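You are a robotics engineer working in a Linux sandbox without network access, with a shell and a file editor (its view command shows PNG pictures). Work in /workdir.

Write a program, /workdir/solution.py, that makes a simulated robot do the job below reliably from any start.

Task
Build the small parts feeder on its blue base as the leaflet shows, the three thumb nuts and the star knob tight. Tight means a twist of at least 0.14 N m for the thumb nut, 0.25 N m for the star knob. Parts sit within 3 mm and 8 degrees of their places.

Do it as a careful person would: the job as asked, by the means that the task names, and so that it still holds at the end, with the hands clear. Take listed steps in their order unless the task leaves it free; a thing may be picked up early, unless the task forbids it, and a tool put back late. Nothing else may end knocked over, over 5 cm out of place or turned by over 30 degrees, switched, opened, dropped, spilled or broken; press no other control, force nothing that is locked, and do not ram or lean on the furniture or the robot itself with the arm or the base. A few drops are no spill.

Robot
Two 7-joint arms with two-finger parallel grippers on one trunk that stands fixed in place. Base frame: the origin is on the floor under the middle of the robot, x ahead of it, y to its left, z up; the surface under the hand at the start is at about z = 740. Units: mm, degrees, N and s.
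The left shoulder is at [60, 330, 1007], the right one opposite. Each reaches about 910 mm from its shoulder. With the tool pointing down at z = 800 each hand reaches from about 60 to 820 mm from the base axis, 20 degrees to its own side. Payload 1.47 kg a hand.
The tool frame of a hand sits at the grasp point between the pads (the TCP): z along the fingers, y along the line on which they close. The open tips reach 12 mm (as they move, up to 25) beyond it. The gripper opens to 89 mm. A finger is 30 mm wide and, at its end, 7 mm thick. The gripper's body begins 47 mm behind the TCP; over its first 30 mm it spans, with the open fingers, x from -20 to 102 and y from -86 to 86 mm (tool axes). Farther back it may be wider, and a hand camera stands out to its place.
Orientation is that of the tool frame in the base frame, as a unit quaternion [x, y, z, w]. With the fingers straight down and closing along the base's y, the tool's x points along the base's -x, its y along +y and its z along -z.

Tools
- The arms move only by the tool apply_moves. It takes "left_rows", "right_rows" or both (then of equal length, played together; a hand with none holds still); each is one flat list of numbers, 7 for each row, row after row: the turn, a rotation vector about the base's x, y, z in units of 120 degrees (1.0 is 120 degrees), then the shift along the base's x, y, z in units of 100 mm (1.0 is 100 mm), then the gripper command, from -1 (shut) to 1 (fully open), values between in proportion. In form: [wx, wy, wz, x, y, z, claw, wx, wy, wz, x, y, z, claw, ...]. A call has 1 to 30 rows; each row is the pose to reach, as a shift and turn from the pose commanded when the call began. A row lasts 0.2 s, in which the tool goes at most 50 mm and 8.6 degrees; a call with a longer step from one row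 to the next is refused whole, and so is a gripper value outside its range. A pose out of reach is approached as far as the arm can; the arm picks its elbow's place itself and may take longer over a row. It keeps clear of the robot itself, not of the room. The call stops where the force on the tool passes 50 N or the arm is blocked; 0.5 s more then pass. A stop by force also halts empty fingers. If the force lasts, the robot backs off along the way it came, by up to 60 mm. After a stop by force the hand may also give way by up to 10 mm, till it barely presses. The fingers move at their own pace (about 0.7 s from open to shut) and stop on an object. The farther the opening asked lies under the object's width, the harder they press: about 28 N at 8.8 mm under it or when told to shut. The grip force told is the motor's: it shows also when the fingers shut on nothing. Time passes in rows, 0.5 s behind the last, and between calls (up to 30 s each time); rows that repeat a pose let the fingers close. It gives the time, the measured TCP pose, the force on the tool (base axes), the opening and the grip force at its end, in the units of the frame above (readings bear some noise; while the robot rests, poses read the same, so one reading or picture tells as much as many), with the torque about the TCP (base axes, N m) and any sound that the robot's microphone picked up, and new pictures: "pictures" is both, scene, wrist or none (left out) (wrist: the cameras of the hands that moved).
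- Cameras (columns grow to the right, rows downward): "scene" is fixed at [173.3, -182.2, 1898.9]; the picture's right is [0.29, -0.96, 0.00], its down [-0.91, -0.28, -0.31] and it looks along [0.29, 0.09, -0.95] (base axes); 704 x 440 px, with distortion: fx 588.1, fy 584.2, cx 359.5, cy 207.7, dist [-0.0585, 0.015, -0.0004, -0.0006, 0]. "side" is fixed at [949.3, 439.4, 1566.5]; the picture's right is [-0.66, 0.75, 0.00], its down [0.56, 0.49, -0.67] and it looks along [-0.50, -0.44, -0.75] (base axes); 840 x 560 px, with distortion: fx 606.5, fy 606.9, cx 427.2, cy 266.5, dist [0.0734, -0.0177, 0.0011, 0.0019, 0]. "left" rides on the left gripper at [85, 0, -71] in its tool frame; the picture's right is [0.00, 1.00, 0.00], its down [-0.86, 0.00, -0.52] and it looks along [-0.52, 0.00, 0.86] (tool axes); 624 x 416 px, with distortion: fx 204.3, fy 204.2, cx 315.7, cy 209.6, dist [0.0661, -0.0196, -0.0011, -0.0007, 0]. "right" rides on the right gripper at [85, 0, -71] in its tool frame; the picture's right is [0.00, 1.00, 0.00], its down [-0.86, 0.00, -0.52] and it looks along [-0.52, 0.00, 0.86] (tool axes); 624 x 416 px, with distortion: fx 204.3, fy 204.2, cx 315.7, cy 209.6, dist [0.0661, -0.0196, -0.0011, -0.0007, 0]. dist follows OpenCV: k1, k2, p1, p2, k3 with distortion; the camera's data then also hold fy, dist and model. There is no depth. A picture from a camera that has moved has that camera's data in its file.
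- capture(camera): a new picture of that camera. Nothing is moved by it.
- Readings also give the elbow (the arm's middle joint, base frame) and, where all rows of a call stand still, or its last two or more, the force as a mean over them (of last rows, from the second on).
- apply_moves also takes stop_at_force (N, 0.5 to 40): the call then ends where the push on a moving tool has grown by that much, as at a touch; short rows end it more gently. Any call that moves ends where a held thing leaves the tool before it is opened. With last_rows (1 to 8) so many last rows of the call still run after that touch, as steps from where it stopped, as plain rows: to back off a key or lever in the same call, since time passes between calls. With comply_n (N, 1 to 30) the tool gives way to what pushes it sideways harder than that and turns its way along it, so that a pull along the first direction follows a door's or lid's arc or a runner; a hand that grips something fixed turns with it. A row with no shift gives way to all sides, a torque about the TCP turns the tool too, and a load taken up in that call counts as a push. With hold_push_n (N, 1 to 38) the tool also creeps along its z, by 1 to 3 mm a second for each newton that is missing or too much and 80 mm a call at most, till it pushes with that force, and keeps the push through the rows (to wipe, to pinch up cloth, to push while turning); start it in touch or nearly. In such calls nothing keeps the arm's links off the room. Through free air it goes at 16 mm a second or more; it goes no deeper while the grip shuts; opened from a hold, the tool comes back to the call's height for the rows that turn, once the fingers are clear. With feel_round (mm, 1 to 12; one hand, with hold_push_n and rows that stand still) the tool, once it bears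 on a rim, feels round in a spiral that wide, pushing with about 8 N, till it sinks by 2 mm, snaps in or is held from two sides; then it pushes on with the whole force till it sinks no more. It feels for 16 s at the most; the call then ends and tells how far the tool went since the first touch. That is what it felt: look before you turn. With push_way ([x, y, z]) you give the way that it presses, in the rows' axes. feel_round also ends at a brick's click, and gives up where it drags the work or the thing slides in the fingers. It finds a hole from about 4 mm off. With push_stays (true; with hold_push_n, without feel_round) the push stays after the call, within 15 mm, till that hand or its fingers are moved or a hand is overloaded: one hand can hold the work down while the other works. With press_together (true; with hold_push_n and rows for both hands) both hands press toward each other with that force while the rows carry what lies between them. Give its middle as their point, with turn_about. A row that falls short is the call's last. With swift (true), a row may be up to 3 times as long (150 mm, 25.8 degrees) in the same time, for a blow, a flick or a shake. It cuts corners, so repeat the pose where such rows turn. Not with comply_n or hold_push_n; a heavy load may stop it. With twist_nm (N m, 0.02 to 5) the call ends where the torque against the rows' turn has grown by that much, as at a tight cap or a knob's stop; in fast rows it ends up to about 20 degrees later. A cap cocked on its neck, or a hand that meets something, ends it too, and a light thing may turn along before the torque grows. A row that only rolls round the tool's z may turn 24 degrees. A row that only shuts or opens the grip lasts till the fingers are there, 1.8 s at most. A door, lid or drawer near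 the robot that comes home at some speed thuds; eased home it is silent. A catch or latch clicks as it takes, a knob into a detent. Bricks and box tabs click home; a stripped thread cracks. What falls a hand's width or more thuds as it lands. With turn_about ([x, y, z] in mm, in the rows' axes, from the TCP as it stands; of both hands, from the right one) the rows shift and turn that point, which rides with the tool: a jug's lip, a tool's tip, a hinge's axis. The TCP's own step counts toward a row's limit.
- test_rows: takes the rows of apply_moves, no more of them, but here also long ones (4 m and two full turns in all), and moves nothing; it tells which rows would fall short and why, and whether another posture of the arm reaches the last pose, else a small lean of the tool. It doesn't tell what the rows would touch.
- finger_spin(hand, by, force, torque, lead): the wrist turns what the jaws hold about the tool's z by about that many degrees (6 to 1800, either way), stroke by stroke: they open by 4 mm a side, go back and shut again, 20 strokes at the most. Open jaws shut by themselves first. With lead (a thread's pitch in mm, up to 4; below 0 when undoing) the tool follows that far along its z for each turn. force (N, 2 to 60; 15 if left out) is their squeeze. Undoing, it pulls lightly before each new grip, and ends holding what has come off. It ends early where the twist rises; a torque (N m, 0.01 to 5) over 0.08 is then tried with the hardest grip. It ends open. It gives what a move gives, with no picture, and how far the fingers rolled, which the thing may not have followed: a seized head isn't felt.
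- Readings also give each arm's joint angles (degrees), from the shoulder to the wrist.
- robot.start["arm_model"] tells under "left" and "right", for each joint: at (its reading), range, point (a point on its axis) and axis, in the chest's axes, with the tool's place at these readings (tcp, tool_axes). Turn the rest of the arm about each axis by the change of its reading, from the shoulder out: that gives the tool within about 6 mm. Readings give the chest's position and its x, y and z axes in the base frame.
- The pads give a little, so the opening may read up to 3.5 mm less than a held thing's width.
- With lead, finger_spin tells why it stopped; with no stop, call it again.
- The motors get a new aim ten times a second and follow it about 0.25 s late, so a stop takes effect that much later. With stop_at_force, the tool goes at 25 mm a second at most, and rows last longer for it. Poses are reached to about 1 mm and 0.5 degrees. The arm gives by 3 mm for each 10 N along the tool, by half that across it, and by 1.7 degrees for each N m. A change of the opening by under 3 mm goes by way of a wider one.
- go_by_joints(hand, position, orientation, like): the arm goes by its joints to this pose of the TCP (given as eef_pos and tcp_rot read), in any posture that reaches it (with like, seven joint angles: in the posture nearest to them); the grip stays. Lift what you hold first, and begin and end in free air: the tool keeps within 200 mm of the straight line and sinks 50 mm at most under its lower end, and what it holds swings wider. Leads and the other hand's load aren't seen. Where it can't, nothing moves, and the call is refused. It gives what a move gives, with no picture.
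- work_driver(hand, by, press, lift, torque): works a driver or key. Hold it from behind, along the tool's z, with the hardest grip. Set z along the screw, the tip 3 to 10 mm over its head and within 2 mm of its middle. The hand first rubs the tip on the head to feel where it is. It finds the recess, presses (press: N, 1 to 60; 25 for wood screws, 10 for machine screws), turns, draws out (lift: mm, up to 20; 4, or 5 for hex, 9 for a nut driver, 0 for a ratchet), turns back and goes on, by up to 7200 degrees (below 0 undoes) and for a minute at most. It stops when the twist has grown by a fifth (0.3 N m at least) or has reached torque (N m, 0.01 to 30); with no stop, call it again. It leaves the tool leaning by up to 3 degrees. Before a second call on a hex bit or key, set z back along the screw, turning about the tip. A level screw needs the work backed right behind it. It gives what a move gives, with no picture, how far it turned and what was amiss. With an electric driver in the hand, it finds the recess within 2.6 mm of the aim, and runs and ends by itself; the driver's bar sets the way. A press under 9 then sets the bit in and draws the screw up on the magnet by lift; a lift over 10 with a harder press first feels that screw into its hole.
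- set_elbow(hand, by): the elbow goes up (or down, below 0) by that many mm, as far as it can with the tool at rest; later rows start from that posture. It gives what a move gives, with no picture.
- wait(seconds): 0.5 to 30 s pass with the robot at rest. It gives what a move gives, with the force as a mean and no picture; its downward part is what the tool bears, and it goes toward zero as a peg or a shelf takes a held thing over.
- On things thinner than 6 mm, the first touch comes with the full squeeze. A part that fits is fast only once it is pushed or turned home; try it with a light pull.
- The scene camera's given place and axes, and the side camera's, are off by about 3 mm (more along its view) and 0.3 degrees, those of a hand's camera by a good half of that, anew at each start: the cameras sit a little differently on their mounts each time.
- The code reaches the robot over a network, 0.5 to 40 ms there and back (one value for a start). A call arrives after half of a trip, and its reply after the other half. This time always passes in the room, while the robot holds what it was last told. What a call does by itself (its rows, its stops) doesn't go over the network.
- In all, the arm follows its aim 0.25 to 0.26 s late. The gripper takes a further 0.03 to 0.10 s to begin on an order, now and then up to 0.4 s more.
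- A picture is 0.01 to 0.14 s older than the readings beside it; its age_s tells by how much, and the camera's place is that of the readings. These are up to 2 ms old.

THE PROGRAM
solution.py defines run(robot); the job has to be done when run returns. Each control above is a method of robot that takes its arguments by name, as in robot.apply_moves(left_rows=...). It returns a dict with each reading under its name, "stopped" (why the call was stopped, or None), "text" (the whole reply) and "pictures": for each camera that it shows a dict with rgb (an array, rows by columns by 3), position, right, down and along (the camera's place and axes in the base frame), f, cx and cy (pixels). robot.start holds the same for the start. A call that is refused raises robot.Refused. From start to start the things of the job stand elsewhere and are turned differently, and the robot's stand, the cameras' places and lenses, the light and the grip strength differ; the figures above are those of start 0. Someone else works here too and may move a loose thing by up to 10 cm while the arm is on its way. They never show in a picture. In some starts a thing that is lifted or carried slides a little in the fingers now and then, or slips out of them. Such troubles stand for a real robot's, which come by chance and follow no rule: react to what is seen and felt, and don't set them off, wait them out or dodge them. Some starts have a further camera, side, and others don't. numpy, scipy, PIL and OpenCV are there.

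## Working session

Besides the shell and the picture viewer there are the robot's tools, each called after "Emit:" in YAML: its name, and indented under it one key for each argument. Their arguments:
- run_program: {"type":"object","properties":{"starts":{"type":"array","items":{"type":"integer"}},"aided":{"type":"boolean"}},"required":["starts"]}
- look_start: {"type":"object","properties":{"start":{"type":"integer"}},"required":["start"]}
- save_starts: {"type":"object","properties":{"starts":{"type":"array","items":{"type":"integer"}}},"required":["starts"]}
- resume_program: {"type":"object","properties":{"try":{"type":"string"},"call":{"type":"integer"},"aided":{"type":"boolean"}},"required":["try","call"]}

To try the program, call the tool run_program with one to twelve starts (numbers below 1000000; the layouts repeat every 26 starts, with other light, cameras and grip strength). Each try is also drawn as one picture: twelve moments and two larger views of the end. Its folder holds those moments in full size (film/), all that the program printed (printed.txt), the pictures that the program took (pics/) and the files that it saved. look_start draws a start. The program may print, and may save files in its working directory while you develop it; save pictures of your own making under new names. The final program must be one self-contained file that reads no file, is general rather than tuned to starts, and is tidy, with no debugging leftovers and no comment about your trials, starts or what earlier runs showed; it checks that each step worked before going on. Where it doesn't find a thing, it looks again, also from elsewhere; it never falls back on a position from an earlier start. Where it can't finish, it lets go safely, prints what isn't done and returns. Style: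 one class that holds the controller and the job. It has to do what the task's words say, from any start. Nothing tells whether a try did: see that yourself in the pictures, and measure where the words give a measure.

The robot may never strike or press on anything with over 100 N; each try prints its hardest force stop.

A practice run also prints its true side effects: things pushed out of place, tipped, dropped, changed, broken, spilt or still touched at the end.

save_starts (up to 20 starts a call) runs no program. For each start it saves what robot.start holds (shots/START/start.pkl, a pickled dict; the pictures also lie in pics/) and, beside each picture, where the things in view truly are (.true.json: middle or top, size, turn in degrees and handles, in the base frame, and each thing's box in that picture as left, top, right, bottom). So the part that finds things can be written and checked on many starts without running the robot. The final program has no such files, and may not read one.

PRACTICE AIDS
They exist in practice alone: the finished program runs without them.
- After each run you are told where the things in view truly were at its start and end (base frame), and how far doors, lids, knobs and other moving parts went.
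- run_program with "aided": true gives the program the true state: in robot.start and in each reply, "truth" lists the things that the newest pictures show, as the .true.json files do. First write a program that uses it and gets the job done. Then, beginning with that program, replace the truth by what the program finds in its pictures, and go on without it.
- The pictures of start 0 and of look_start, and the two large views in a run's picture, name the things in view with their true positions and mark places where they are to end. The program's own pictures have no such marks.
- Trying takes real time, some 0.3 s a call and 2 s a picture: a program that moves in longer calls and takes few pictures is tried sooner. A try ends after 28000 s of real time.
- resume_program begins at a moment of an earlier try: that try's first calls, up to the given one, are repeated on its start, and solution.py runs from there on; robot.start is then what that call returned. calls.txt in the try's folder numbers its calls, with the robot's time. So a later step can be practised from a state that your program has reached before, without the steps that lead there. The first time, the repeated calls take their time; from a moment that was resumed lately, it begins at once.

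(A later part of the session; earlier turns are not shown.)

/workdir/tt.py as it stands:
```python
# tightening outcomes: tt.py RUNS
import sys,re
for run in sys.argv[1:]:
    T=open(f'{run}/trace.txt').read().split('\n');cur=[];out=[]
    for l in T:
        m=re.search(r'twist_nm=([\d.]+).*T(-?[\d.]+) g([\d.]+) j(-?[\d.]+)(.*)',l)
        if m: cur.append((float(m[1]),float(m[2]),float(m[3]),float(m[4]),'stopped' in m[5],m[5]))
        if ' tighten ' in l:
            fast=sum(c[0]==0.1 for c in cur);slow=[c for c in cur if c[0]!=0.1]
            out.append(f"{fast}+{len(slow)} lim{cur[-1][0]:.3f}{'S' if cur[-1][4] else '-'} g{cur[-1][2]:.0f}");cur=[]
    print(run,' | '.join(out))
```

```bash
cd /workdir && python3 tt.py runs/014* runs/015* runs/018* 2>&1 | cut -c1-170; for d in runs/016_start22 runs/017_start22; do cut -c1-200 $d/trace.txt | head -70; done; tail -50 runs/017_start22/solution.py | cut -c1-200
```

```text
runs/014_start11 18+4 lim0.157S g22 | 14+1 lim0.350S g21
runs/014_start12 18+1 lim0.196S g29 | 14+1 lim0.350S g28
runs/014_start25 18+3 lim0.168S g28 | 1+0 lim0.100- g0 | 1+0 lim0.100- g0
runs/014_start3 16+1 lim0.196S g28 | 14+1 lim0.350S g28
runs/014_start4 18+5 lim0.147S g23 | 14+1 lim0.350S g23
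runs/014_start5 16+5 lim0.147S g20 | 14+1 lim0.350S g17
runs/014_start6 18+3 lim0.168S g28 | 14+1 lim0.350S g27
runs/014_start8 16+2 lim0.182S g28 | 1+0 lim0.100- g0
runs/015_start0 18+1 lim0.196S g28 | 16+1 lim0.196S g28
runs/015_start14 18+1 lim0.196S g28 | 18+2 lim0.182S g28 | 18+2 lim0.182S g28 | 14+1 lim0.350S g28
runs/015_start16 16+5 lim0.147S g26 | 16+5 lim0.147S g26 | 18+5 lim0.147S g26 | 14+1 lim0.350S g26
runs/015_start17 18+1 lim0.196S g28 | 18+1 lim0.196S g28
runs/015_start19 
runs/015_start22 18+15 lim0.147S g21 | 18+15 lim0.147- g20
runs/015_start23 31+3 lim0.168S g28 | 18+3 lim0.168S g28 | 16+4 lim0.157S g28 | 14+1 lim0.350S g28
runs/015_start24 16+1 lim0.196S g29 | 36+1 lim0.196S g28 | 18+1 lim0.196S g28 | 14+1 lim0.350S g28
runs/018_start27 16+2 lim0.182S g25 | 18+2 lim0.182S g25 | 31+2 lim0.182S g25
runs/018_start28 16+5 lim0.147S g22 | 31+5 lim0.147S g22 | 18+5 lim0.147S g22
runs/018_start35 18+4 lim0.157S g28 | 18+3 lim0.168S g28 | 16+3 lim0.168S g28 | 14+1 lim0.350S g28
runs/018_start36 16+1 lim0.196S g28 | 18+1 lim0.196S g28 | 18+1 lim0.196S g28
runs/018_start41 31+5 lim0.147S g21 | 18+5 lim0.147S g20 | 18+5 lim0.147S g21
runs/018_start44 27+2 lim0.182S g28 | 16+2 lim0.182S g27 | 18+1 lim0.196S g28
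runs/018_start45 
runs/018_start46 16+1 lim0.196S g28 | 18+2 lim0.182S g28 | 18+2 lim0.182S g28
  572.5 #1 j 61.7 yaw -219.62362377100334
  575.9 #5    apply_ hold_push_n=20 [616.0, -86.1, 881.0] F [-6.4, -3.6, 19.4] o 13.3    
  578.0 #6    apply_ hold_push_n=20 twist_nm=0.26 [620.2, -91.5, 881.2] F [0.1, -7.2, 20.9] o 13.7 T0.17 g1.9 j76.0 [614.0, -87.0, 848.0] y97.0 base[([557.0, -80.0], -90.0)]   
  581.4 #6 RESULT 13 20 0.26 slipped [614.0, -87.0, 848.0] y97.0 base[([557.0, -80.0], -90.0)]
  584.5 #10    apply_ hold_push_n=20 [615.3, -86.0, 880.8] F [-5.4, -3.3, 19.9] o 13.8    
  586.6 #11    apply_ hold_push_n=20 twist_nm=0.22 [618.4, -89.4, 881.2] F [-1.4, -6.4, 20.9] o 13.8 T0.11 g1.8 j85.2 [614.0, -86.0, 848.0] y102.0 base[([557.0, -80.0], -90.0)]   
  590.0 #11 RESULT 13 20 0.22 slipped [614.0, -86.0, 848.0] y102.0 base[([557.0, -80.0], -90.0)]
  593.0 #15    apply_ hold_push_n=20 [614.8, -86.3, 880.8] F [-4.9, -4.9, 20.1] o 14.5    
  595.1 #16    apply_ hold_push_n=20 twist_nm=0.19 [618.2, -88.1, 881.3] F [-1.0, 0.1, 1.7] o 12.9 T0.0 g0.3 j75.9 [614.0, -86.0, 848.0] y102.0 base[([557.0, -80.0], -90.0)] stopped  10 : the held thi
  597.5 #16 RESULT 13 20 0.19 stopped [614.0, -86.0, 848.0] y102.0 base[([557.0, -80.0], -90.0)]
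  600.3 #20    apply_ hold_push_n=30 [615.8, -85.8, 880.7] F [-6.3, -7.0, 30.0] o 14.4    
  602.5 #21    apply_ hold_push_n=30 twist_nm=0.26 [618.3, -87.1, 881.1] F [-3.0, -1.3, 4.0] o 13.2 T-0.01 g1.6 j74.5 [614.0, -86.0, 848.0] y100.0 base[([557.0, -80.0], -90.0)] stopped  9 : the held t
  605.5 #21 RESULT 13 30 0.26 stopped [614.0, -86.0, 848.0] y100.0 base[([557.0, -80.0], -90.0)]
  608.7 #25    apply_ hold_push_n=30 [616.6, -85.8, 880.9] F [-6.6, -6.4, 30.8] o 17.0    
  610.9 #26    apply_ hold_push_n=30 twist_nm=0.26 [618.7, -86.0, 881.3] F [-0.7, 0.2, 3.1] o 15.5 T0.0 g0.8 j67.7 [614.0, -86.0, 848.0] y99.0 base[([557.0, -80.0], -90.0)] stopped  7 : the held thing
  612.8 #26 RESULT 15.5 30 0.26 stopped [614.0, -86.0, 848.0] y99.0 base[([557.0, -80.0], -90.0)]
  616.4 #30    apply_ hold_push_n=38 [616.3, -86.0, 880.6] F [-9.3, -8.4, 38.4] o 15.2    
  618.5 #31    apply_ hold_push_n=38 twist_nm=0.26 [619.0, -86.7, 881.3] F [-1.4, 0.4, 3.0] o 12.9 T0.0 g0.7 j73.1 [614.0, -86.0, 848.0] y99.0 base[([557.0, -80.0], -90.0)] stopped  8 : the held thing
  621.3 #31 RESULT 13 38 0.26 stopped [614.0, -86.0, 848.0] y99.0 base[([557.0, -80.0], -90.0)]
  622.0 #32 END
  573.3 #2 open j 61.7 nut 97.0 T 0.0 F [0.4, -0.1, -0.5]
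  574.4 #3 shut j 61.7 nut 97.0 T -0.03 F [-0.2, 0.0, -0.1]
  576.0 #4 at -3 j 59.0 nut 100.0 T 0.0 F [0.1, 0.5, 1.5]
  577.5 #5 at -6 j 56.0 nut 103.0 T -0.06 F [0.2, 1.2, -0.2]
  579.0 #6 at -10 j 52.5 nut 106.0 T 0.0 F [0.3, -0.3, 0.7]
  580.8 #7 at -15 j 47.9 nut 111.0 T 0.01 F [0.3, -0.6, -0.5]
  582.9 #8 at -25 j 38.3 nut 122.0 T -0.05 F [-1.3, 1.7, 0.4]
  585.7 #9 at -40 j 24.1 nut 137.0 T 0.01 F [0.4, -0.3, -0.8]
  587.8 #10 at -30 j 33.4 nut 127.0 T -0.04 F [-0.8, 0.6, 0.3]
  589.5 #11 at -24 j 39.3 nut 121.0 T -0.02 F [0.0, 0.2, 0.0]
  591.1 #12 at -20 j 42.9 nut 117.0 T 0.01 F [0.7, 0.0, 0.0]
  592.6 #13 at -16 j 46.7 nut 113.0 T 0.01 F [1.7, 1.3, -0.7]
  594.2 #14 at -12 j 50.4 nut 109.0 T 0.03 F [0.1, 0.0, 0.8]
  595.7 #15 at -9 j 53.1 nut 106.0 T 0.03 F [-1.5, -0.4, 2.8]
  597.3 #16 at -6 j 56.0 nut 103.0 T 0.03 F [-1.6, 0.3, 2.7]
  598.8 #17 at -3 j 58.7 nut 100.0 T 0.05 F [0.1, 0.2, -0.3]
  600.4 #18 at 0 j 61.8 nut 97.0 T 0.01 F [0.2, 0.6, -0.4]
  601.9 #19 at 3 j 64.3 nut 95.0 T 0.04 F [-0.2, 0.0, 2.0]
  603.4 #20 at 6 j 67.1 nut 94.0 T 0.05 F [-0.2, 0.4, 0.2]
  605.0 #21 at 9 j 70.0 nut 93.0 T 0.09 F [-0.4, 0.2, 1.5]
  606.5 #22 at 12 j 73.0 nut 93.0 T 0.07 F [0.9, -2.0, 0.2]
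  608.1 #23 at 15 j 75.9 nut 93.0 T 0.06 F [-2.4, -2.2, 1.2]
  609.8 #24 at 20 j 80.6 nut 92.0 T 0.05 F [-1.2, -0.8, 3.0]
  615.4 #25 wait j 80.7 nut 92.0 T 0.03 F [0.1, -0.5, 3.5]
  620.9 #26 wait j 80.7 nut 92.0 T -0.01 F [0.7, -1.0, 2.0]
  620.9 #26 t: 620.9
left_eef_pos: [249.8, 519.9, 1050.0]
left_tcp_rot: [0.924, 0.383, 0.001, 0.0]
left_wrist_force: [-0.4, -1.4, 0.2]
left_mean force: [-0.01, -0.07, 0.05]
left_ft_torque: [-0.02, -0.02, 0.0]
left_opening: 89.0
left_grip_force: 0.1
left_joint angles: [-44.5, -42.0, -0.4, 138.7, -0.2, 83.2, 0.3]
left_elbow: [-51.7, 216.6, 1261.2]
right_eef_pos: [613.9, -86.5, 872.2]
right_tcp_rot: [0.867, -0.498, 0.0, 0.002]
right_wrist_force: [0.7, -1.0, 2.0]
right_mean force: [-0.24, -0.6, 2.64]
right_ft_torque: [0.0, 0.04, -0.01]
right_opening: 19.3
right_grip_force: 21.1
right_joint angles: [29.8, 31.4, -7.7, 90.0, 4.6, 59.0, 80.7]
right_elbow: [234.2, -240.9, 1229.2]
chest position: [-0.2, 0.1, 1006.9]
chest axes: [[1.0, 0.0, 0.0001], [0.0, 1.0, 0.0], [-0.0001, 0.0, 1.0]]
  627.0 #27 at 45 j 104.0 nut 91.0 T 0.08 F [-0.1, -0.3, -0.7]
  633.2 #28 at 70 j 127.1 nut 86.0 T 0.05 F [-2.4, -3.2, 3.9]
  639.4 #29 at 95 j 150.3 nut 85.0 T 0.08 F [-2.9, 0.5, 1.4]
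  640.3 #30 open j 150.2 nut 85.0 T 0.01 F [-0.3, 0.0, -0.5]
  645.8 #31 wait j 150.2 nut 85.0 T -0.03 F [0.3, 0.2, 0.4]
  646.8 #32 shut j 150.2 nut 85.0 T -0.01 F [-1.2, 0.1, -0.1]
  648.1 #33 at 93 j 148.8 nut 86.0 T -0.04 F [0.2, 0.7, -0.1]
  649.5 #34 at 91 j 147.0 nut 87.0 T -0.04 F [0.3, 0.5, -0.3]
  650.8 #35 at 89 j 145.1 nut 87.0 T -0.05 F [-0.4, 2.6, 0.0]
  652.1 #36 at 87 j 143.1 nut 87.0 T -0.09 F [-1.1, 0.4, 0.7]
  653.5 #37 at 85 j 141.3 nut 87.0 T -0.04 F [1.0, 0.7, -0.1]
  655.0 #38 at 82 j 138.3 nut 88.0 T -0.02 F [-0.3, 0.1, -0.6]
  656.6 #39 at 79 j 135.8 nut 88.0 T -0.04 F [-0.5, 0.5, -0.3]
  658.1 #40 at 75 j 132.1 nut 89.0 T 0.02 F [0.6, -2.6, 0.7]
  659.9 #41 at 70 j 127.4 nut 89.0 T -0.02 F [0.1, 0.3, 0.2]
  661.6 #42 at 65 j 123.6 nut 90.0 T -0.42 F [1.4, 1.2, 0.8]
  663.3 #43 at 60 j 118.2 nut 91.0 T -0.27 F [1.0, 2.4, 3.2]
  665.5 #44 at 50 j 109.1 nut 91.0 T -0.23 F [0.2, 2.9, 3.0]
  667.3 #46 END
FeederBuilder.seated = seated
def run(robot):
    b = CUR['b'] = FeederBuilder(Rec(robot))
    try: b.build()
    except Exception: say(traceback.format_exc()); print(traceback.format_exc()[-300:])
    say('END'); flush(); import resource; print('t', b.reading['t'], 'cpu', round(time.process_time()), 'MB', resource.getrusage(0).ru_maxrss // 1024)

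import base64, zlib
STATE = pickle.loads(zlib.decompress(base64.b64decode("eJzVWmdAE1nXDs1CsaCirC26iKiAJHQB7ygqSBBBsKDyQcpAAmmmSLFhBw02YgFXxS5rx4qgN7xiwbUgVkAXXRVU1gV1FXVdee9kMkhxKbv74/3mR+7k5rnnnufc85y5M5NEw/Uz7GjaY57aR
def restore(robot):
    rec = Rec(robot); rec.start = dict(STATE['reading'], pictures=STATE['mounts'])
    b = CUR['b'] = FeederBuilder(rec)
    for k, v in STATE.items():
        if k not in ('things', 'held', 'reading'): setattr(b, k, v)
    b.things = [Record(**t, model=SHAPES[t['name']]) for t in STATE['things']]
    for t in b.things: t.step = None if t.step is None else STEPS[t.step]
    b.base = b.things[0]; b.held = None if STATE['held'] is None else b.things[STATE['held']]
    return b
def run(robot):
    b = restore(robot)
    try: main(b)
    except Exception: say(traceback.format_exc()); print(traceback.format_exc()[-600:])
    say('END')
def main(b):
    b.survey = lambda: None; b.build()
def main(b):
    b.reading.update({k: v for k, v in b.robot.r.start.items() if k != 'pictures'})
    b.held = None; b.aim[b.hand] = b.tool(); h = b.hand
    b.claw[h] = 27; b.stay()
    yaw = bearing(b.tool()[:3, 1]) - 90
    tool = pose(614.2, -87.0, 872, yaw=yaw) @ DOWN
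    b.swing_to(tool, b.joints())
    def log(tag):
        r = b.reading; L = [x for x in r['truth'] if x['name'].endswith('nut') and x['centre'][2] > 840][0]
        say(tag, 'j', r[h + '_joint angles'][6], 'nut', L['yaw'], 'T', r[h + '_ft_torque'][2], 'F', r[h + '_wrist_force'])
    log('open'); b.set_claw(0); log('shut')
    a = 0
    def go(to, step):
        nonlocal a
        n = int(abs(to - a) / step + .99)
        b.send([tool @ pose(yaw=x) for x in np.linspace(a, to, n + 1)[1:]] + [tool @ pose(yaw=to)] * 3); a = to; log(f'at {to}')
    for to in (-3, -6, -10, -15, -25, -40, -30, -24, -20, -16, -12, -9, -6, -3, 0, 3, 6, 9, 12, 15, 20): go(to, 2)
    for _ in range(2): b.note(b.robot.wait(seconds=5)); log('wait')
    say(b.reading['text'])
    go(45, 1); go(70, 1); go(95, 1)
    b.set_claw(27); log('open'); b.note(b.robot.wait(seconds=5)); log('wait')
    b.set_claw(0); log('shut')
    for to in (93, 91, 89, 87, 85, 82, 79, 75, 70, 65, 60, 50): go(to, 2)
    b.set_claw(27)
    b.shift((0, 0, 20))
```

```bash
cd /workdir; ls; wc -l src/*.py; cat build.py
```

```text
ba.py
ba0.py
boot.py
boot0.pkl
boot1.pkl
build.py
caltest.py
collect_main.py
dbg1.py
dev_tail.py
ds.py
e1.py
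ed.py
ei.py
es.py
es2.py
ev.py
exp_curve.py
exp_push.py
fit0.py
fit1.py
fit2.pkl
fit2.py
fit3.py
fit4.pkl
fit4.py
fit5.pkl
fit5.py
fit6.py
geo.py
inject.py
leaf.py
learn.py
lg.py
lib.py
lib0.py
mock.py
mon.log
mon.sh
mont.py
o1.txt
o2.txt
ortho.py
pics
plantest.py
q1.py
q2.py
q3.py
q4.py
q5.py
q6.py
resume.py
runs
short.py
shots
show1.py
solution.py
speed.py
src
src_old1
src_old2
src_old3
src_old4
src_old5
src_old6
start0
sv.py
t1.py
t2.py
t3.py
t4.py
t5.py
t6.py
t7.py
tr.py
tt.py
tv.py
v
vdev.py
x1.py
x10.py
x11.py
x12.py
x2.py
x3.py
x4.py
x5.py
x6.py
x7.py
x8.py
x9.py
y1.py
y2.py
y3.py
y4.py
y5.py
y6.py
y7.py
y8.py
y9.py
z1.py
z2.py
z3.py
   359 src/a_geometry.py
   141 src/b_arm.py
   166 src/c_camera.py
   361 src/d_search.py
   183 src/e_job.py
   195 src/m_motion.py
   211 src/n_look.py
   111 src/o_plan.py
   323 src/p_work.py
  2050 total
import sys,glob
src=''.join(open(f).read() for f in sorted(glob.glob('/workdir/src/*.py')))
if len(sys.argv)>1 and sys.argv[1]=='final': open('/workdir/solution.py','w').write(src)
else:
    open('/workdir/lib.py','w').write(src)
    open('/workdir/solution.py','w').write(src+'\n\n'+open('/workdir/dev_tail.py').read()+(open(sys.argv[1]).read() if len(sys.argv)>1 else ''))
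print(src.count('\n'),'lines')
```

```bash
cd /workdir; cat src/p_work.py
```

```text
    # ------------------------------------------------------------ handling

    def pick(self, thing, move):
        """Take a thing and lift it clear. True if it is in the hand."""
        self.use(move.hand)
        tool = move.take.tool
        ready = tool @ pose(z=-BACK_OFF)
        if not self.travel(self.hover_over(ready)):
            return False
        quality, shown = self.match(thing, [self.snap()])
        if shown > 0.3 and quality < 0.15:
            return False
        for other in self.things:
            other.checked = False
        self.claw[self.hand] = move.take.opening
        self.glide(raised(ready, 10))
        arrived = self.glide(ready, 5, stop_at_force=8)
        if arrived:
            self.settle(ready, 1.2)
            if self.shift(tool[:3, 2] * BACK_OFF, 5, stop_at_force=8):
                self.settle(tool, 0.8)
            arrived = norm(self.tool()[:3, 3] - tool[:3, 3]) < 2.5
        if arrived:
            slide = apply(inverse(self.tool()), apply(thing.pose, move.grip.point)) - apply(inverse(move.grip.pose), move.grip.point)
            self.set_claw(0)
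        if not (arrived and self.holding(move.grip)):
            self.withdraw(move.take.opening)
            return False
        self.held, thing.grip = thing, move.grip
        thing.grasp = thing.taken = shifted(inverse(move.grip.pose), slide * (1, 0, 1))
        self.shift((0, 0, 12), 4, stop_at_force=25)
        self.rise()
        return True

    def withdraw(self, opening):
        """Open the hand and draw it back into free air."""
        if self.held:
            self.held.pose, self.held = self.tool() @ self.held.grasp, None
        self.set_claw(opening)
        self.shift(-self.tool()[:3, 2] * BACK_OFF, 8)
        self.rise()

    def carry_over(self, goal, height):
        """Bring the held thing to a height above a pose. True if there was a way."""
        tool = raised(goal @ inverse(self.held.grasp), height)
        if not self.travel(self.hover_over(raised(tool, -15))):
            return False
        self.sight()
        tool = raised(goal @ inverse(self.held.grasp), height)
        self.glide(raised(tool, 12))
        self.glide(tool, 5, stop_at_force=4)
        return True

    def sight(self):
        """Correct the held thing's pose in the hand by a new view; it may have slid down or tipped. Gives the view."""
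        thing, view, tool = self.held, self.snap(), self.tool()
        model, fingers, by_rim = thing.model, view.covers[:8], thing.grip.width < 5
        start, pivot = tool @ thing.taken, frame(thing.grip.pose[:3, :3], thing.grip.point)
        down = unit(tool[:3, 1] * tool[2, 1] - (0, 0, 1))
        tilts = range(-12, 13, 3)
        trials = np.array([shifted(start, slide * down) @ pivot @ pose(pitch=pitch, roll=roll) @ inverse(pivot)
                           for slide in np.arange(-3, 20, 1.5) for pitch in tilts for roll in (tilts if by_rim else [0])])

        def fit(seed, across, along):
            leeway = (across, 0.3, along, 3 if by_rim else 0.3, 1, 0.3)
            return refine(model, seed, [view], (4, 3, 2, 1.5, 1, 0.7), leeway, fingers, pivot=pivot)

        places = [fit(seed, 1.5, 0.3) for seed in [start, *distinct(model, trials, rate(model, trials, [view], 1), 5, 3)]]
        slid = fit(start, 0.3, 3)
        if (start @ pivot - slid @ pivot)[2, 3] > 1.5:
            places[0] = slid
        totals, shown = np.transpose([judge(model, place, [view], fingers) for place in places])
        best = totals.argmax() if totals.max() > max(1.4 * totals[0] + 0.22 * shown[0], 0.6 * shown[0]) else 0
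        thing.grasp = inverse(tool) @ places[best]
        if best:
            thing.taken = thing.grasp
        return view

    def lower(self, goal, beyond):
        """Lower the held thing until it touches, a little beyond a goal at the most, whether it has slid or not."""
        end = min((goal @ tool)[2, 3] for tool in (inverse(self.held.grasp), self.held.grip.pose)) - beyond
        self.shift((0, 0, end - self.aim[self.hand][2, 3]), 2, stop_at_force=3)

    def set_down(self, goal, opening):
        """Put the held thing on the table or a holder. True if there was a way."""
        if not self.carry_over(goal, 8):
            return False
        self.swing_to(raised(goal @ inverse(self.held.grasp), 8), self.joints())
        self.lower(goal, 0.5)
        self.withdraw(opening)
        return True

    def rub(self, radius):
        """Slide the held part about under a light push, out along a spiral and back, so that it drops into its seat."""
        share = np.arange(1, 31) / 30
        size, angle = radius * np.minimum(1.3 * np.sin(np.pi * share), 1), 7 * np.pi * share
        start = self.aim[self.hand] @ self.held.grasp
        path = [start @ pose(r * np.cos(a), r * np.sin(a), yaw=r / 2 * np.sin(1.6 * a)) for r, a in zip(size, angle)]
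        self.send([place @ inverse(self.held.grasp) for place in path], hold_push_n=4, push_way=[0, 0, -1])

    def insert(self, goal, carrier):
        """Bring the held part down into its seat. True if it went in."""
        thing, part = self.held, PARTS[self.held.name]
        home, seat, clear = carrier.pose, inverse(carrier.pose) @ goal, part.entry + 3
        if not self.carry_over(goal, clear + 2):
            return False

        def gap():
            return (self.tool() @ thing.grasp)[2, 3] - goal[2, 3] - part.short

        for radius in (1.3, 1.8, 2.3, 3, 1.8, 4):
            views, load = [self.sight()], moved(thing.model.solids, self.tool() @ thing.grasp)
            if norm(difference(thing.grasp @ thing.grip.pose, np.eye(4))[3:]) > 5:
                return False
            self.move_feeder(home @ inverse(carrier.pose))
            self.track(carrier, views, *load)
            if carrier is self.base and len(self.feeder()) < 5 and self.gone(carrier, views, *load):
                carrier.lost = True
                return False
            self.swing_to(raised(carrier.pose @ seat @ inverse(thing.grasp), clear), self.joints())
            self.lower(raised(goal, 0 if part.thread else part.short), 1.5)
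            for _ in range(3):
                before = gap()
                if before > 1.5:
                    self.rub(radius)
                if gap() > before - 1:
                    break
            if gap() < np.clip((part.entry - part.short) / 2, 1.5, 5):
                break
            self.shift((0, 0, clear + 3 - gap() - part.short), 4)
        else:
            return False
        if part.push:
            self.stay(4, hold_push_n=part.push, push_way=[0, 0, -1])
            self.shift((0, 0, 0.3 * part.push))
        return True

    def free_roll(self, tool, opening, cloud):
        """The least and the greatest roll that the open hand can make at a pose, 150 degrees apart at the most."""
        def free(roll):
            return (abs(self.joints()[6] + SIDE[self.hand] * roll) < 165
                    and finger_room(opening, apply(inverse(tool @ pose(yaw=roll)), cloud.data)) > 3)

        low, high = (way * len(list(itertools.takewhile(free, way * np.arange(1, 16)))) for way in (-10, 10))
        low = max(low, min(-70, high - 150))
        return low, min(high, low + 150)

    def tighten(self, goal, tight, squeeze):
        """Start the held nut or knob on its thread and run it down stroke by stroke. Once it is snug, slow strokes with
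        the hardest grip draw it tight; while the fingers slip, less margin is asked of each. True if it came to a stop."""
        thing, hand, cloud = self.held, self.hand, self.cloud()
        start, opening = self.tool() @ thing.grasp, np.ptp(thing.model.corners[:, 0]) + 8
        yaw = bearing(self.tool()[:3, 1]) - 90
        tool = pose(*(start + goal)[:2, 3] / 2, (goal @ thing.grip.pose)[2, 3], yaw=yaw) @ DOWN
        low, high = self.free_roll(tool, opening, cloud)

        def stroke(closed, end, step, limit):
            self.claw[hand] = opening
            self.roll_to(tool @ pose(yaw=low), 23)
            self.claw[hand] = closed
            turned = self.roll_to(raised(tool, -0.6) @ pose(yaw=end), step, twist_nm=limit)
            tool[:2, 3] += np.clip(np.multiply(self.reading[f"{hand}_wrist_force"][:2], 0.06), -0.5, 0.5)
            return not turned and self.holding(thing.grip)

        rolls = [*range(0, low, -8), *range(low, high + 1, 8)]
        self.send([start @ pose(yaw=-roll) @ inverse(thing.grasp) for roll in rolls], hold_push_n=4, push_way=[0, 0, -1])
        thing.pose, self.held, rounds = goal, None, 0
        self.set_claw(opening)
        self.swing_to(tool @ pose(yaw=rolls[-1]), self.joints())
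        for _ in range(6000 // (high - low + 20)):
            if stroke(thing.grip.width - squeeze, high, 23, 0.1):
                rounds += 1
                if any(stroke(0, min(high, low + 70), 4, margin * tight) for margin in (1.4, 1.3, 1.2, 1.12, 1.05)):
                    return True
            if not self.holding(thing.grip):
                break
            if rounds == 3:
                print(f"The {thing.name} is as tight as the fingers can turn it; they slip at about the twist asked for.")
                return True
        return False

    def seated(self, thing, step):
        """Whether a thing's pose is that of a step's seat; if so it is noted as built in."""
        carrier = self.named(step.carrier)[0]
        seat = carrier.pose @ step.seat
        off = difference(thing.pose, nearest_alike(thing.model, seat, thing.pose))
        square = norm(off[3:5]) < 1 + 60 / thing.model.radius and (abs(off[5]) < 6 or PARTS[thing.name].thread)
        if square and norm(off[:2]) < 2.2 and abs(off[2]) < 2 and (carrier.step or carrier is self.base):
            thing.pose, thing.step = shifted(seat @ pose(yaw=off[5]), (*off[:2], 0)), step
        return thing.step is not None

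    def verify(self, steps, things):
        """Look whether parts sit in the seats of their steps."""
        carrier = self.named(steps[0].carrier)[0]
        views = self.look_at(things[0], 2) if len(things) == 1 else self.look_at(carrier, 3)
        self.track(carrier, views)
        for step, thing in zip(steps, things):
            others, thing.step = self.solids(thing), None
            seeds = [thing.pose @ pose(yaw=yaw) for yaw in (0, 15, 30, 45) if yaw == 0 or thing.name == "star knob"]
            places = [polish(thing.model, seed, views, others, tumbled) for seed in seeds for tumbled in (False, True)]
            thing.pose, thing.quality = likeliest(thing.model, places, views, others)
            if thing.quality < 0.5 * PARTS[thing.name].sure or not self.seated(thing, step):
                self.locate(thing)
                self.seated(thing, step)

    def recheck(self):
        """Look again at the parts that are built in but neither clamped nor hidden by a later one."""
        if any(thing.model.radius > 60 and self.on_feeder(thing) for thing in self.loose()):
            return
        exposed, self.shaken = [], False
        for thing in (thing for step in STEPS for thing in self.things if thing.step is step):
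            exposed = [] if PARTS[thing.name].thread else [thing] if thing.model.radius > 60 else exposed + [thing]
        if exposed:
            self.verify([thing.step for thing in exposed], exposed)

    # ------------------------------------------------------------ the job

    def loose(self):
        return [thing for thing in self.things[1:] if thing.name in PARTS and thing.step is None]

    def on_feeder(self, thing):
        return norm(apply(inverse(self.base.pose), apply(thing.pose, thing.model.cloud))[:, :2]).min() < 84

    def choose(self, step):
        """The thing to handle next for a step, the part itself or what is in its way; its seat, if it
        is to go there; and the move for it. None if nothing can be gripped."""
        seat = self.named(step.carrier)[0].pose @ step.seat
        parts = sorted((thing for thing in self.loose() if thing.name == step.name),
                       key=lambda thing: (not self.on_feeder(thing), lean(thing.pose) > 9, norm(thing.pose[:3, 3] - seat[:3, 3])))
        intruders = [thing for thing in self.loose()
                     if self.on_feeder(thing) and (thing is not parts[0] or thing.name == "drive plate")]
        options = [(thing, None) for thing in intruders] + [(thing, seat) for thing in parts]
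        for thing, goal in options:
            if move := self.plan(thing, goal):
                return thing, goal, move
        for thing, goal in options:
            for other in sorted(self.loose(), key=lambda other: norm(other.pose[:3, 3] - thing.pose[:3, 3]))[1:4]:
                if move := self.plan(thing, goal, other) and self.plan(other, None):
                    return other, None, move
        for thing, _ in options:
            thing.lost = True
        return None

    def plan(self, thing, goal, *but):
        """A move that takes a thing to its seat if there is one; else to a better place on the table, or None."""
        fit = None if goal is None else self.plan_fit(thing, goal, *but)
        return fit if fit and fit.take.failed < 2 else self.plan_rest(thing, *but) or fit

    def lost(self):
        return [thing for thing in [self.base] + self.loose() if thing.lost]

    def advance(self, step):
        """Make one move toward a step of the leaflet."""
        while self.lost():
            self.use(self.nearest_hand(self.lost()[0].pose))
            self.locate(self.lost()[0])
        if self.shaken or step.name == "drive plate":
            self.recheck()
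        fallen = (thing for thing in self.loose() if thing.name == step.name and not PARTS[step.name].thread)
        if step is not self.open_steps()[0] or any(self.seated(thing, step) for thing in fallen):
            return
        if not (choice := self.choose(step)):
            return
        thing, goal, move = choice
        self.use(move.hand)
        self.locate(thing)
        if self.lost() or not (move := self.plan(thing, goal)):
            return
        origin, thread = thing.pose, PARTS[thing.name].thread
        if not self.pick(thing, move):
            self.failed(move.take.tool)
        elif move.fits and self.insert(move.goal, self.named(step.carrier)[0]):
            tight = thread and self.tighten(move.goal, **thread)
            self.withdraw(move.leave.opening)
            thing.pose = move.goal
            self.verify([step], [thing])
            if thread and norm(thing.pose[:2, 3] - move.goal[:2, 3]) < 4 and not (tight and thing.step):
                thing.step = None
                raise RuntimeError(f"the {thing.name} does not run down tight on its thread")
        elif move.fits or not self.set_down(move.goal, move.leave.opening):
            self.failed(move.leave.tool)
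            self.rise()
            if not self.set_down(origin, move.take.opening):
                raise RuntimeError(f"there is no free way for the {thing.name}")

    def failed(self, tool):
        """Note that the working hand did not get on at a pose; it may have touched the feeder."""
        self.failures.append((self.hand, tool))
        self.shaken |= norm(tool[:2, 3] - self.base.pose[:2, 3]) < 250

    def open_steps(self):
        return [step for step in STEPS if not any(thing.step is step for thing in self.things)]

    def build(self):
        tries = []
        try:
            self.survey()
            while steps := self.open_steps():
                tries.append(steps[0])
                if sum(step is steps[0] for step in tries) > 30:
                    raise RuntimeError(f"the {steps[0].name} would not go in")
                try:
                    self.advance(steps[0])
                except InterruptedError:
                    self.withdraw(self.opening() + 14)
                if not self.open_steps():
                    self.recheck()
        except (RuntimeError, self.robot.Refused) as trouble:
            print(f"Stopped: {trouble}. Not done: {', '.join(step.name for step in self.open_steps())}.")
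            self.let_go()
        self.travel(PARK[self.hand])

    def let_go(self):
        """Lower what is in the hand until something bears it, and leave it there."""
        thing, self.held = self.held, None
        if thing:
            self.shift((0, 0, TABLE - lowest(thing.model, self.tool() @ thing.grasp)), 4, stop_at_force=4)
            self.withdraw(self.opening() + 14)


def run(robot):
    FeederBuilder(robot).build()
```

```bash
cd /workdir; cat src/m_motion.py src/o_plan.py
```

```text
    # ------------------------------------------------------------ moving

    def note(self, reply):
        """Take in a reply's readings. A thing that has left the hand interrupts the work."""
        self.reading.update(reply)
        if self.held and ("left the tool" in str(reply["stopped"]) or not self.holding(self.held.grip)):
            thing, self.held, self.aim[self.hand] = self.held, None, self.tool()
            self.lose(thing, self.tool() @ thing.grasp)
            raise InterruptedError(f"the {thing.name} slipped out")
        return reply

    def holding(self, grip):
        return max(grip.width - 4, 1.2) < self.opening() < grip.width + 5

    def tool(self, hand=None):
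        """The measured pose of a TCP, by default the working hand's."""
        hand = hand or self.hand
        return frame(Rotation.from_quat(self.reading[f"{hand}_tcp_rot"]).as_matrix(), self.reading[f"{hand}_eef_pos"])

    def joints(self, hand=None):
        return np.array(self.reading[f"{hand or self.hand}_joint angles"])

    def opening(self, hand=None):
        return float(np.clip(self.reading[f"{hand or self.hand}_opening"], 0, OPEN))

    def send(self, path, **options):
        """Play a list of tool poses. True if the tool got to the last one."""
        hand = self.hand
        for first in range(0, len(path), 30):
            rows = [[*step[3:] / 120, *step[:3] / 100, 2 * self.claw[hand] / OPEN - 1]
                    for step in (difference(goal, self.aim[hand]) for goal in path[first:first + 30])]
            reply = self.note(self.robot.apply_moves(**{f"{hand}_rows": np.ravel(rows).tolist()}, **options))
            self.aim[hand] = path[first:first + 30][-1]
            if "hold_push_n" in options:
                self.aim[hand] = self.tool()
            if reply["stopped"] or norm(difference(self.tool(), self.aim[hand])) > 10:
                self.aim[hand] = self.tool()
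                return False
        return True

    def glide(self, goal, step=30, **options):
        """Move the tool along a straight line, so many mm a row. True if nothing stopped it."""
        start = self.aim[self.hand]
        change = difference(goal, start)
        count = int(max(norm(change[:3]) / step, norm(change[3:]) / 8)) + 1
        return self.send([between(start, goal, (i + 1) / count) for i in range(count)], **options)

    def shift(self, way, step=30, **options):
        return self.glide(shifted(self.aim[self.hand], way), step, **options)

    def stay(self, rows=1, **options):
        return self.send([self.aim[self.hand]] * rows, **options)

    def set_claw(self, opening):
        self.claw[self.hand] = float(np.clip(opening, 0, OPEN))
        self.stay()

    def roll_to(self, goal, step, **options):
        """Let the fingers open or shut, then roll the tool to a pose, so many degrees a row. True if nothing stopped it."""
        start = self.aim[self.hand]
        angle = bearing(goal[:3, :2].T @ start[:3, 0])
        rolls = np.linspace(angle - np.clip(angle, -6, 6), 0, int(abs(angle) / step) + 2)
        try:
            return self.send([start] + [goal @ pose(yaw=roll) for roll in rolls], **options)
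        except self.robot.Refused:
            self.stay()
            return self.glide(goal, **options)

    def settle(self, goal, tolerance):
        """Correct the tool's place until it reads as at the goal; the joints stick a little."""
        for _ in range(3):
            error = goal[:3, 3] - self.tool()[:3, 3]
            if norm(error) > tolerance and norm(self.reading[f"{self.hand}_wrist_force"]) < 6:
                self.shift(np.clip(0.7 * error, -3, 3))

    def swing_to(self, goal, joints, splits=2):
        """Go to a pose by the joints; failing that, straight if it is near, or else in halves. True if the hand got there."""
        try:
            reply = self.note(self.robot.go_by_joints(
                hand=self.hand, position=goal[:3, 3].tolist(), like=joints.tolist(),
                orientation=Rotation.from_matrix(goal[:3, :3]).as_quat().tolist()))
        except self.robot.Refused:
            if np.abs(joints - self.joints()).max() < 25:
                return self.glide(goal, 10)
            half = (joints + self.joints()) / 2
            stops = (skeleton(self.hand, half)[1], half), (goal, joints)
            return splits > 0 and all(self.swing_to(*stop, splits - 1) for stop in stops)
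        self.aim[self.hand] = self.tool() if reply["stopped"] else goal
        return not reply["stopped"]

    # ------------------------------------------------------------ keeping clear

    def solids(self, *but):
        """The solids of all known things that are not in the hand, but for those given."""
        return [s for thing in self.others(*but) for s in moved(thing.model.solids, thing.pose)]

    def others(self, *but):
        return [thing for thing in self.things if not thing.lost and not any(thing is other for other in (self.held, *but))]

    def cloud(self, *but):
        """A search tree of points on those things."""
        return cKDTree(np.vstack([np.zeros((1, 3))] + [apply(thing.pose, thing.model.cloud) for thing in self.others(*but)]))

    def load_balls(self):
        """Balls that cover the working hand and what it holds, in the tool frame."""
        balls = hand_balls(self.opening())
        if not self.held:
            return balls
        points = apply(self.held.grasp, self.held.model.cloud)
        points = points[np.unique(points // 12, axis=0, return_index=True)[1]]
        return np.vstack([balls, np.c_[points, np.full(len(points), 7)]])

    def room(self, joints, balls, cloud):
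        """The least distance of the working arm, with those balls on its tool, from everything else."""
        bends, tool = skeleton(self.hand, joints)
        load, arm = np.c_[apply(tool, balls[:, :3]), balls[:, 3]], arm_balls(bends)
        other = arm_balls(skeleton(OTHER[self.hand], self.joints(OTHER[self.hand]))[0])
        own = np.vstack([load, arm])
        nearest = np.minimum(cloud.query(own[:, :3], distance_upper_bound=150)[0], own[:, 2] - FLOOR)
        return min(least_gap(np.vstack([load, arm[-5:]]), np.vstack([TRUNK, other])), (nearest - own[:, 3]).min())

    def free_way(self, start, end, balls, cloud):
        """Whether the joints can go evenly from one posture to another."""
        count = int(np.abs(end - start) @ (12, 10, 8, 9, 4, 5, 2) / 18) + 3
        way = np.linspace(start, end, count)
        tips = np.array([skeleton(self.hand, joints)[1][:3, 3] for joints in way])
        if norm(tips - np.linspace(tips[0], tips[-1], count)).max() > 170 or tips[:, 2].min() < tips[[0, -1], 2].min() - 40:
            return False
        margins = np.minimum(*(self.room(way[end], balls, cloud) - 2 + 0.1 * norm(tips - tips[end]) for end in (0, -1)))
        return all(self.room(joints, balls, cloud) >= min(margin, 15) for joints, margin in zip(way[1:-1], margins[1:]))

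    def routes(self, goal):
        """Lists of poses to pass on the way to a goal, the short ones first."""
        here, side = self.aim[self.hand], -SIDE[self.hand]
        top = max(here[2, 3], goal[2, 3])

        def above(place, height, back=0):
            return shifted(place, (*unit(SHOULDER[self.hand] - place[:3, 3])[:2] * back, height - place[2, 3]))

        yield []
        for lift, back in ((20, 0), (70, 0), (70, 50), (140, 0), (140, 80)):
            first, second = above(here, top + lift, back), above(goal, top + lift, back)
            half, third, thirds = (above(between(here, goal, share), top + lift, back) for share in (1 / 2, 1 / 3, 2 / 3))
            yield from ([first], [second], [half], [first, second], [third, thirds])
        for home in (facing_out(380, 250 * side, 1060), facing_out(450, 330 * side, 1120, 30), PARK[self.hand]):
            first, second = above(here, here[2, 3] + 90, 40), above(goal, goal[2, 3] + 90, 40)
            yield from ([home], [first, home], [home, second], [first, home, second])

    def free_route(self, goal, balls, cloud):
        """The poses and postures of the shortest free route to a goal, or None."""
        end = posture(self.hand, goal)
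        for route in self.routes(goal) if end is not None else ():
            even = np.linspace(self.joints(), end, len(route) + 2)
            way = [even[0], *(posture(self.hand, place, like) for place, like in zip(route, even[1:])), end]
            if all(joints is not None for joints in way) and all(self.free_way(*leg, balls, cloud) for leg in zip(way, way[1:])):
                return list(zip(route + [goal], way[1:]))
        return None

    def travel(self, goal, tries=3):
        """Go to a pose through free air, if need be from a little higher. True if the hand got there."""
        balls, cloud = self.load_balls(), self.cloud()
        for left in reversed(range(tries)):
            route = self.free_route(goal, balls, cloud)
            if route and all(self.swing_to(*stop) for stop in route):
                return True
            if route or left:
                self.shift((0, 0, 30), stop_at_force=15)
        return False

    def hover_over(self, place):
        """The lowest pose over another at which the hand and its load are in free air."""
        balls, cloud = self.load_balls(), self.cloud()
        best = (-np.inf, raised(place, 30))
        for height in range(30, 260, 12):
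            joints = posture(self.hand, raised(place, height))
            room = -np.inf if joints is None else self.room(joints, balls, cloud)
            if room > min(best[0] + 3, 14):
                best = room, raised(place, height)
            if room > 14:
                break
        return best[1]

    def rise(self):
        self.glide(self.hover_over(self.aim[self.hand]))

    def use(self, hand):
        """Let a hand do the work from now on, with the other one out of the way."""
        if hand != self.hand:
            self.park()
            self.hand = hand

    def park(self):
        if norm(self.aim[self.hand][:3, 3] - PARK[self.hand][:3, 3]) > 5 and not self.travel(PARK[self.hand]):
            raise RuntimeError(f"the {self.hand} hand finds no free way back")

    # ------------------------------------------------------------ planning

    def effort(self, hand, tool, grip, cloud):
        """What it costs a hand to work at a pose, and how wide it may open there; None if it cannot."""
        tips = lowest_tip(tool, grip.width)
        joints = posture(hand, tool) if lowest_corner(tool) > TABLE + 3 and tips > TABLE + 0.45 else None
        ready = tool @ pose(z=-BACK_OFF)
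        above = raised(ready, max(30, FLOOR + 30 - ready[2, 3]))
        if joints is None or posture(hand, ready) is None or posture(hand, above) is None:
            return None
        arm = arm_balls(skeleton(hand, joints)[0])
        if (np.minimum(cloud.query(arm[:, :3])[0], arm[:, 2] - TABLE) - arm[:, 3]).min() < 5:
            return None
        balls = hand_balls(OPEN)
        from_trunk = least_gap(np.vstack([np.c_[apply(tool, balls[:, :3]), balls[:, 3]], arm[-5:]]), TRUNK)
        if from_trunk < 10:
            return None
        failed = sum(name == hand and norm(difference(tool, place)) < 20 for name, place in self.failures)
        cost = strain(joints) / 2 + 1 / (0.5 + tips - TABLE) + max(40 - from_trunk, 0) / 5 + 5 * failed
        points, options = apply(inverse(tool), cloud.data[norm(cloud.data - apply(tool, (0, 0, -90))) < 200]), []
        back = np.array([0, 0, BACK_OFF])
        passed = np.vstack([points + way for way in (0, back / 2, back, back - 25 * tool[2, :3], back - 60 * tool[2, :3])])
        shut = finger_room(grip.width, points)
        for gap in (7, 4, 2.5) if shut > 0.4 else ():
            room = min(shut, finger_room(grip.width + 2 * gap, passed))
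            if room > 0.4:
                options.append((cost + 4 / (0.5 + room) + 4 / gap, grip.width + 2 * gap))
            if room > min(3, shut - 0.1):
                break
        return Record(cost=min(options)[0], opening=min(options)[1], joints=joints, tool=tool, failed=failed) if options else None

    def pickups(self, thing, grip, cloud):
        """The ways to take a thing by a grip, one for each hand that can."""
        tool, own = thing.pose @ grip.pose, apply(inverse(grip.pose), thing.model.cloud)
        for hand in HANDS if workable(tool) else ():
            take = self.effort(hand, tool, grip, cloud)
            if take and min(finger_room(take.opening, np.vstack([own, own + (0, 0, BACK_OFF)])), finger_room(grip.width + 7, own)) > 0.5:
                cost = grip.cost + take.cost + 6 * abs(tool[2, 1]) + 0.7 * (hand != self.hand)
                yield Record(hand=hand, grip=grip, take=take, cost=cost)

    def plan_fit(self, thing, seat, *but):
        """The best way to take a thing straight to its seat, or None."""
        cloud, known, best = self.cloud(thing, *but), {}, None
        short = 0 if PARTS[thing.name].thread else PARTS[thing.name].short
        for grip in sorted((grip for grip in PARTS[thing.name].grips if grip.fits), key=lambda grip: grip.cost):
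            if best and grip.cost > best.grip.cost and grip.cost + 4 > best.cost:
                break
            for move, place in itertools.product(self.pickups(thing, grip, cloud), alike(thing.model, seat)):
                tool = raised(place, short) @ grip.pose
                key = (move.hand, *tool.round(1).ravel())
                if key not in known:
                    known[key] = self.effort(move.hand, tool, grip, cloud)
                best = cheaper(best, move, known[key], place, True)
        return best

    def free_spots(self, thing, cloud, hand):
        """Bare places on the table for a hand to put a thing, in reach of the hand nearest to the base; and their costs."""
        grid = grid_over(self.area + np.outer((1, -1), (1, 1)) * (35 + thing.model.radius / 2), 10, TABLE).reshape(-1, 3)
        room = cKDTree(cloud.data[:, :2]).query(grid[:, :2])[0] - 0.9 * thing.model.radius
        builder = min(HANDS, key=lambda name: norm(SHOULDER[name] - self.base.pose[:3, 3]))
        own, other = (norm((grid - SHOULDER[name])[:, :2]) for name in (hand, builder))
        costs = 120 / np.maximum(room, 1) + (norm(grid - thing.pose[:3, 3]) + norm(grid - self.base.pose[:3, 3])) / 400
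        edge = np.abs(grid[:, None, :2] - self.area).min((1, 2))
        costs += np.maximum(own - 680, 0) / 30 + np.maximum(other - 620, 0) / 30 + np.maximum(160 - edge, 0) / 25
        usable = np.flatnonzero((room > 12) & (np.minimum(own, other) > 280) & (own < 830) & (other < 690))
        spots = []
        for index in usable[np.argsort(costs[usable])]:
            if len(spots) < 14 and all(norm(grid[index] - spot) > 60 for spot, _ in spots):
                spots.append((grid[index], costs[index]))
        return spots

    def releases(self, thing, as_it_lies):
        """Grips with poses over the origin in which they can let a thing go, and their costs, the cheapest
        first. These leave it upright or nearer to that, or else as it lies now."""
        now, flat, found = lean(thing.pose), flattened(thing.pose), []
        for grip in (grip for grip in PARTS[thing.name].grips if workable(thing.pose @ grip.pose)):
            turns = [(pose(pitch=tilt * sign) @ pose(yaw=-grip.yaw), tilt % 90 / 10 + 20 * (tilt > 45))
                     for tilt in PARTS[thing.name].leans for sign in (1, -1) if tilt == 0 < sign or 0 < tilt < now - 40]
            for place, cost in [(flat, 0)] if as_it_lies else turns:
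                tool = place @ grip.pose
                if workable(tool):
                    rest = 0.5 - lowest(thing.model, place)
                    height = max(rest, 1.5 - lowest_tip(tool, grip.width), 4 - lowest_corner(tool))
                    cost += (height - rest) / 1.5 + 2 * (2 + tool[2, 2] + (thing.pose @ grip.pose)[2, 2])
                    found += [(cost, grip, raised(place, height))] * int(height < rest + 6)
        return sorted(found, key=lambda release: release[0] + release[1].cost)

    def plan_rest(self, thing, *but):
        """The best way to put a thing on a free spot, or None. If it cannot be raised from
        where it lies, it is moved and turned so that it can."""
        cloud, best = self.cloud(thing, *but), None
        spots = {hand: self.free_spots(thing, cloud, hand) for hand in HANDS}

        @functools.cache
        def leads_on(x, y, yaw):
            there = new_thing(thing.name, pose(x, y, yaw=yaw) @ flattened(thing.pose), 0)
            there.pose = raised(there.pose, TABLE - lowest(thing.model, there.pose))
            return any(move.cost < 12 for _, grip, _ in self.releases(there, False) for move in self.pickups(there, grip, cloud))

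        for as_it_lies in (False, True)[:1 + int(lean(thing.pose) > 9)]:
            for cost, grip, place in [] if best else self.releases(thing, as_it_lies):
                if best and cost + grip.cost + 8 > best.cost:
                    break
                for move in self.pickups(thing, grip, cloud):
                    for (spot, toll), yaw in itertools.product(spots[move.hand], ROUND):
                        promising = best is None or cost + move.cost + toll + 2.5 < best.cost
                        if promising and (not as_it_lies or leads_on(*spot[:2], yaw)):
                            goal = pose(*spot, yaw=yaw) @ place
                            best = cheaper(best, move, self.effort(move.hand, goal @ grip.pose, grip, cloud), goal, False, cost + toll)
        return best
```

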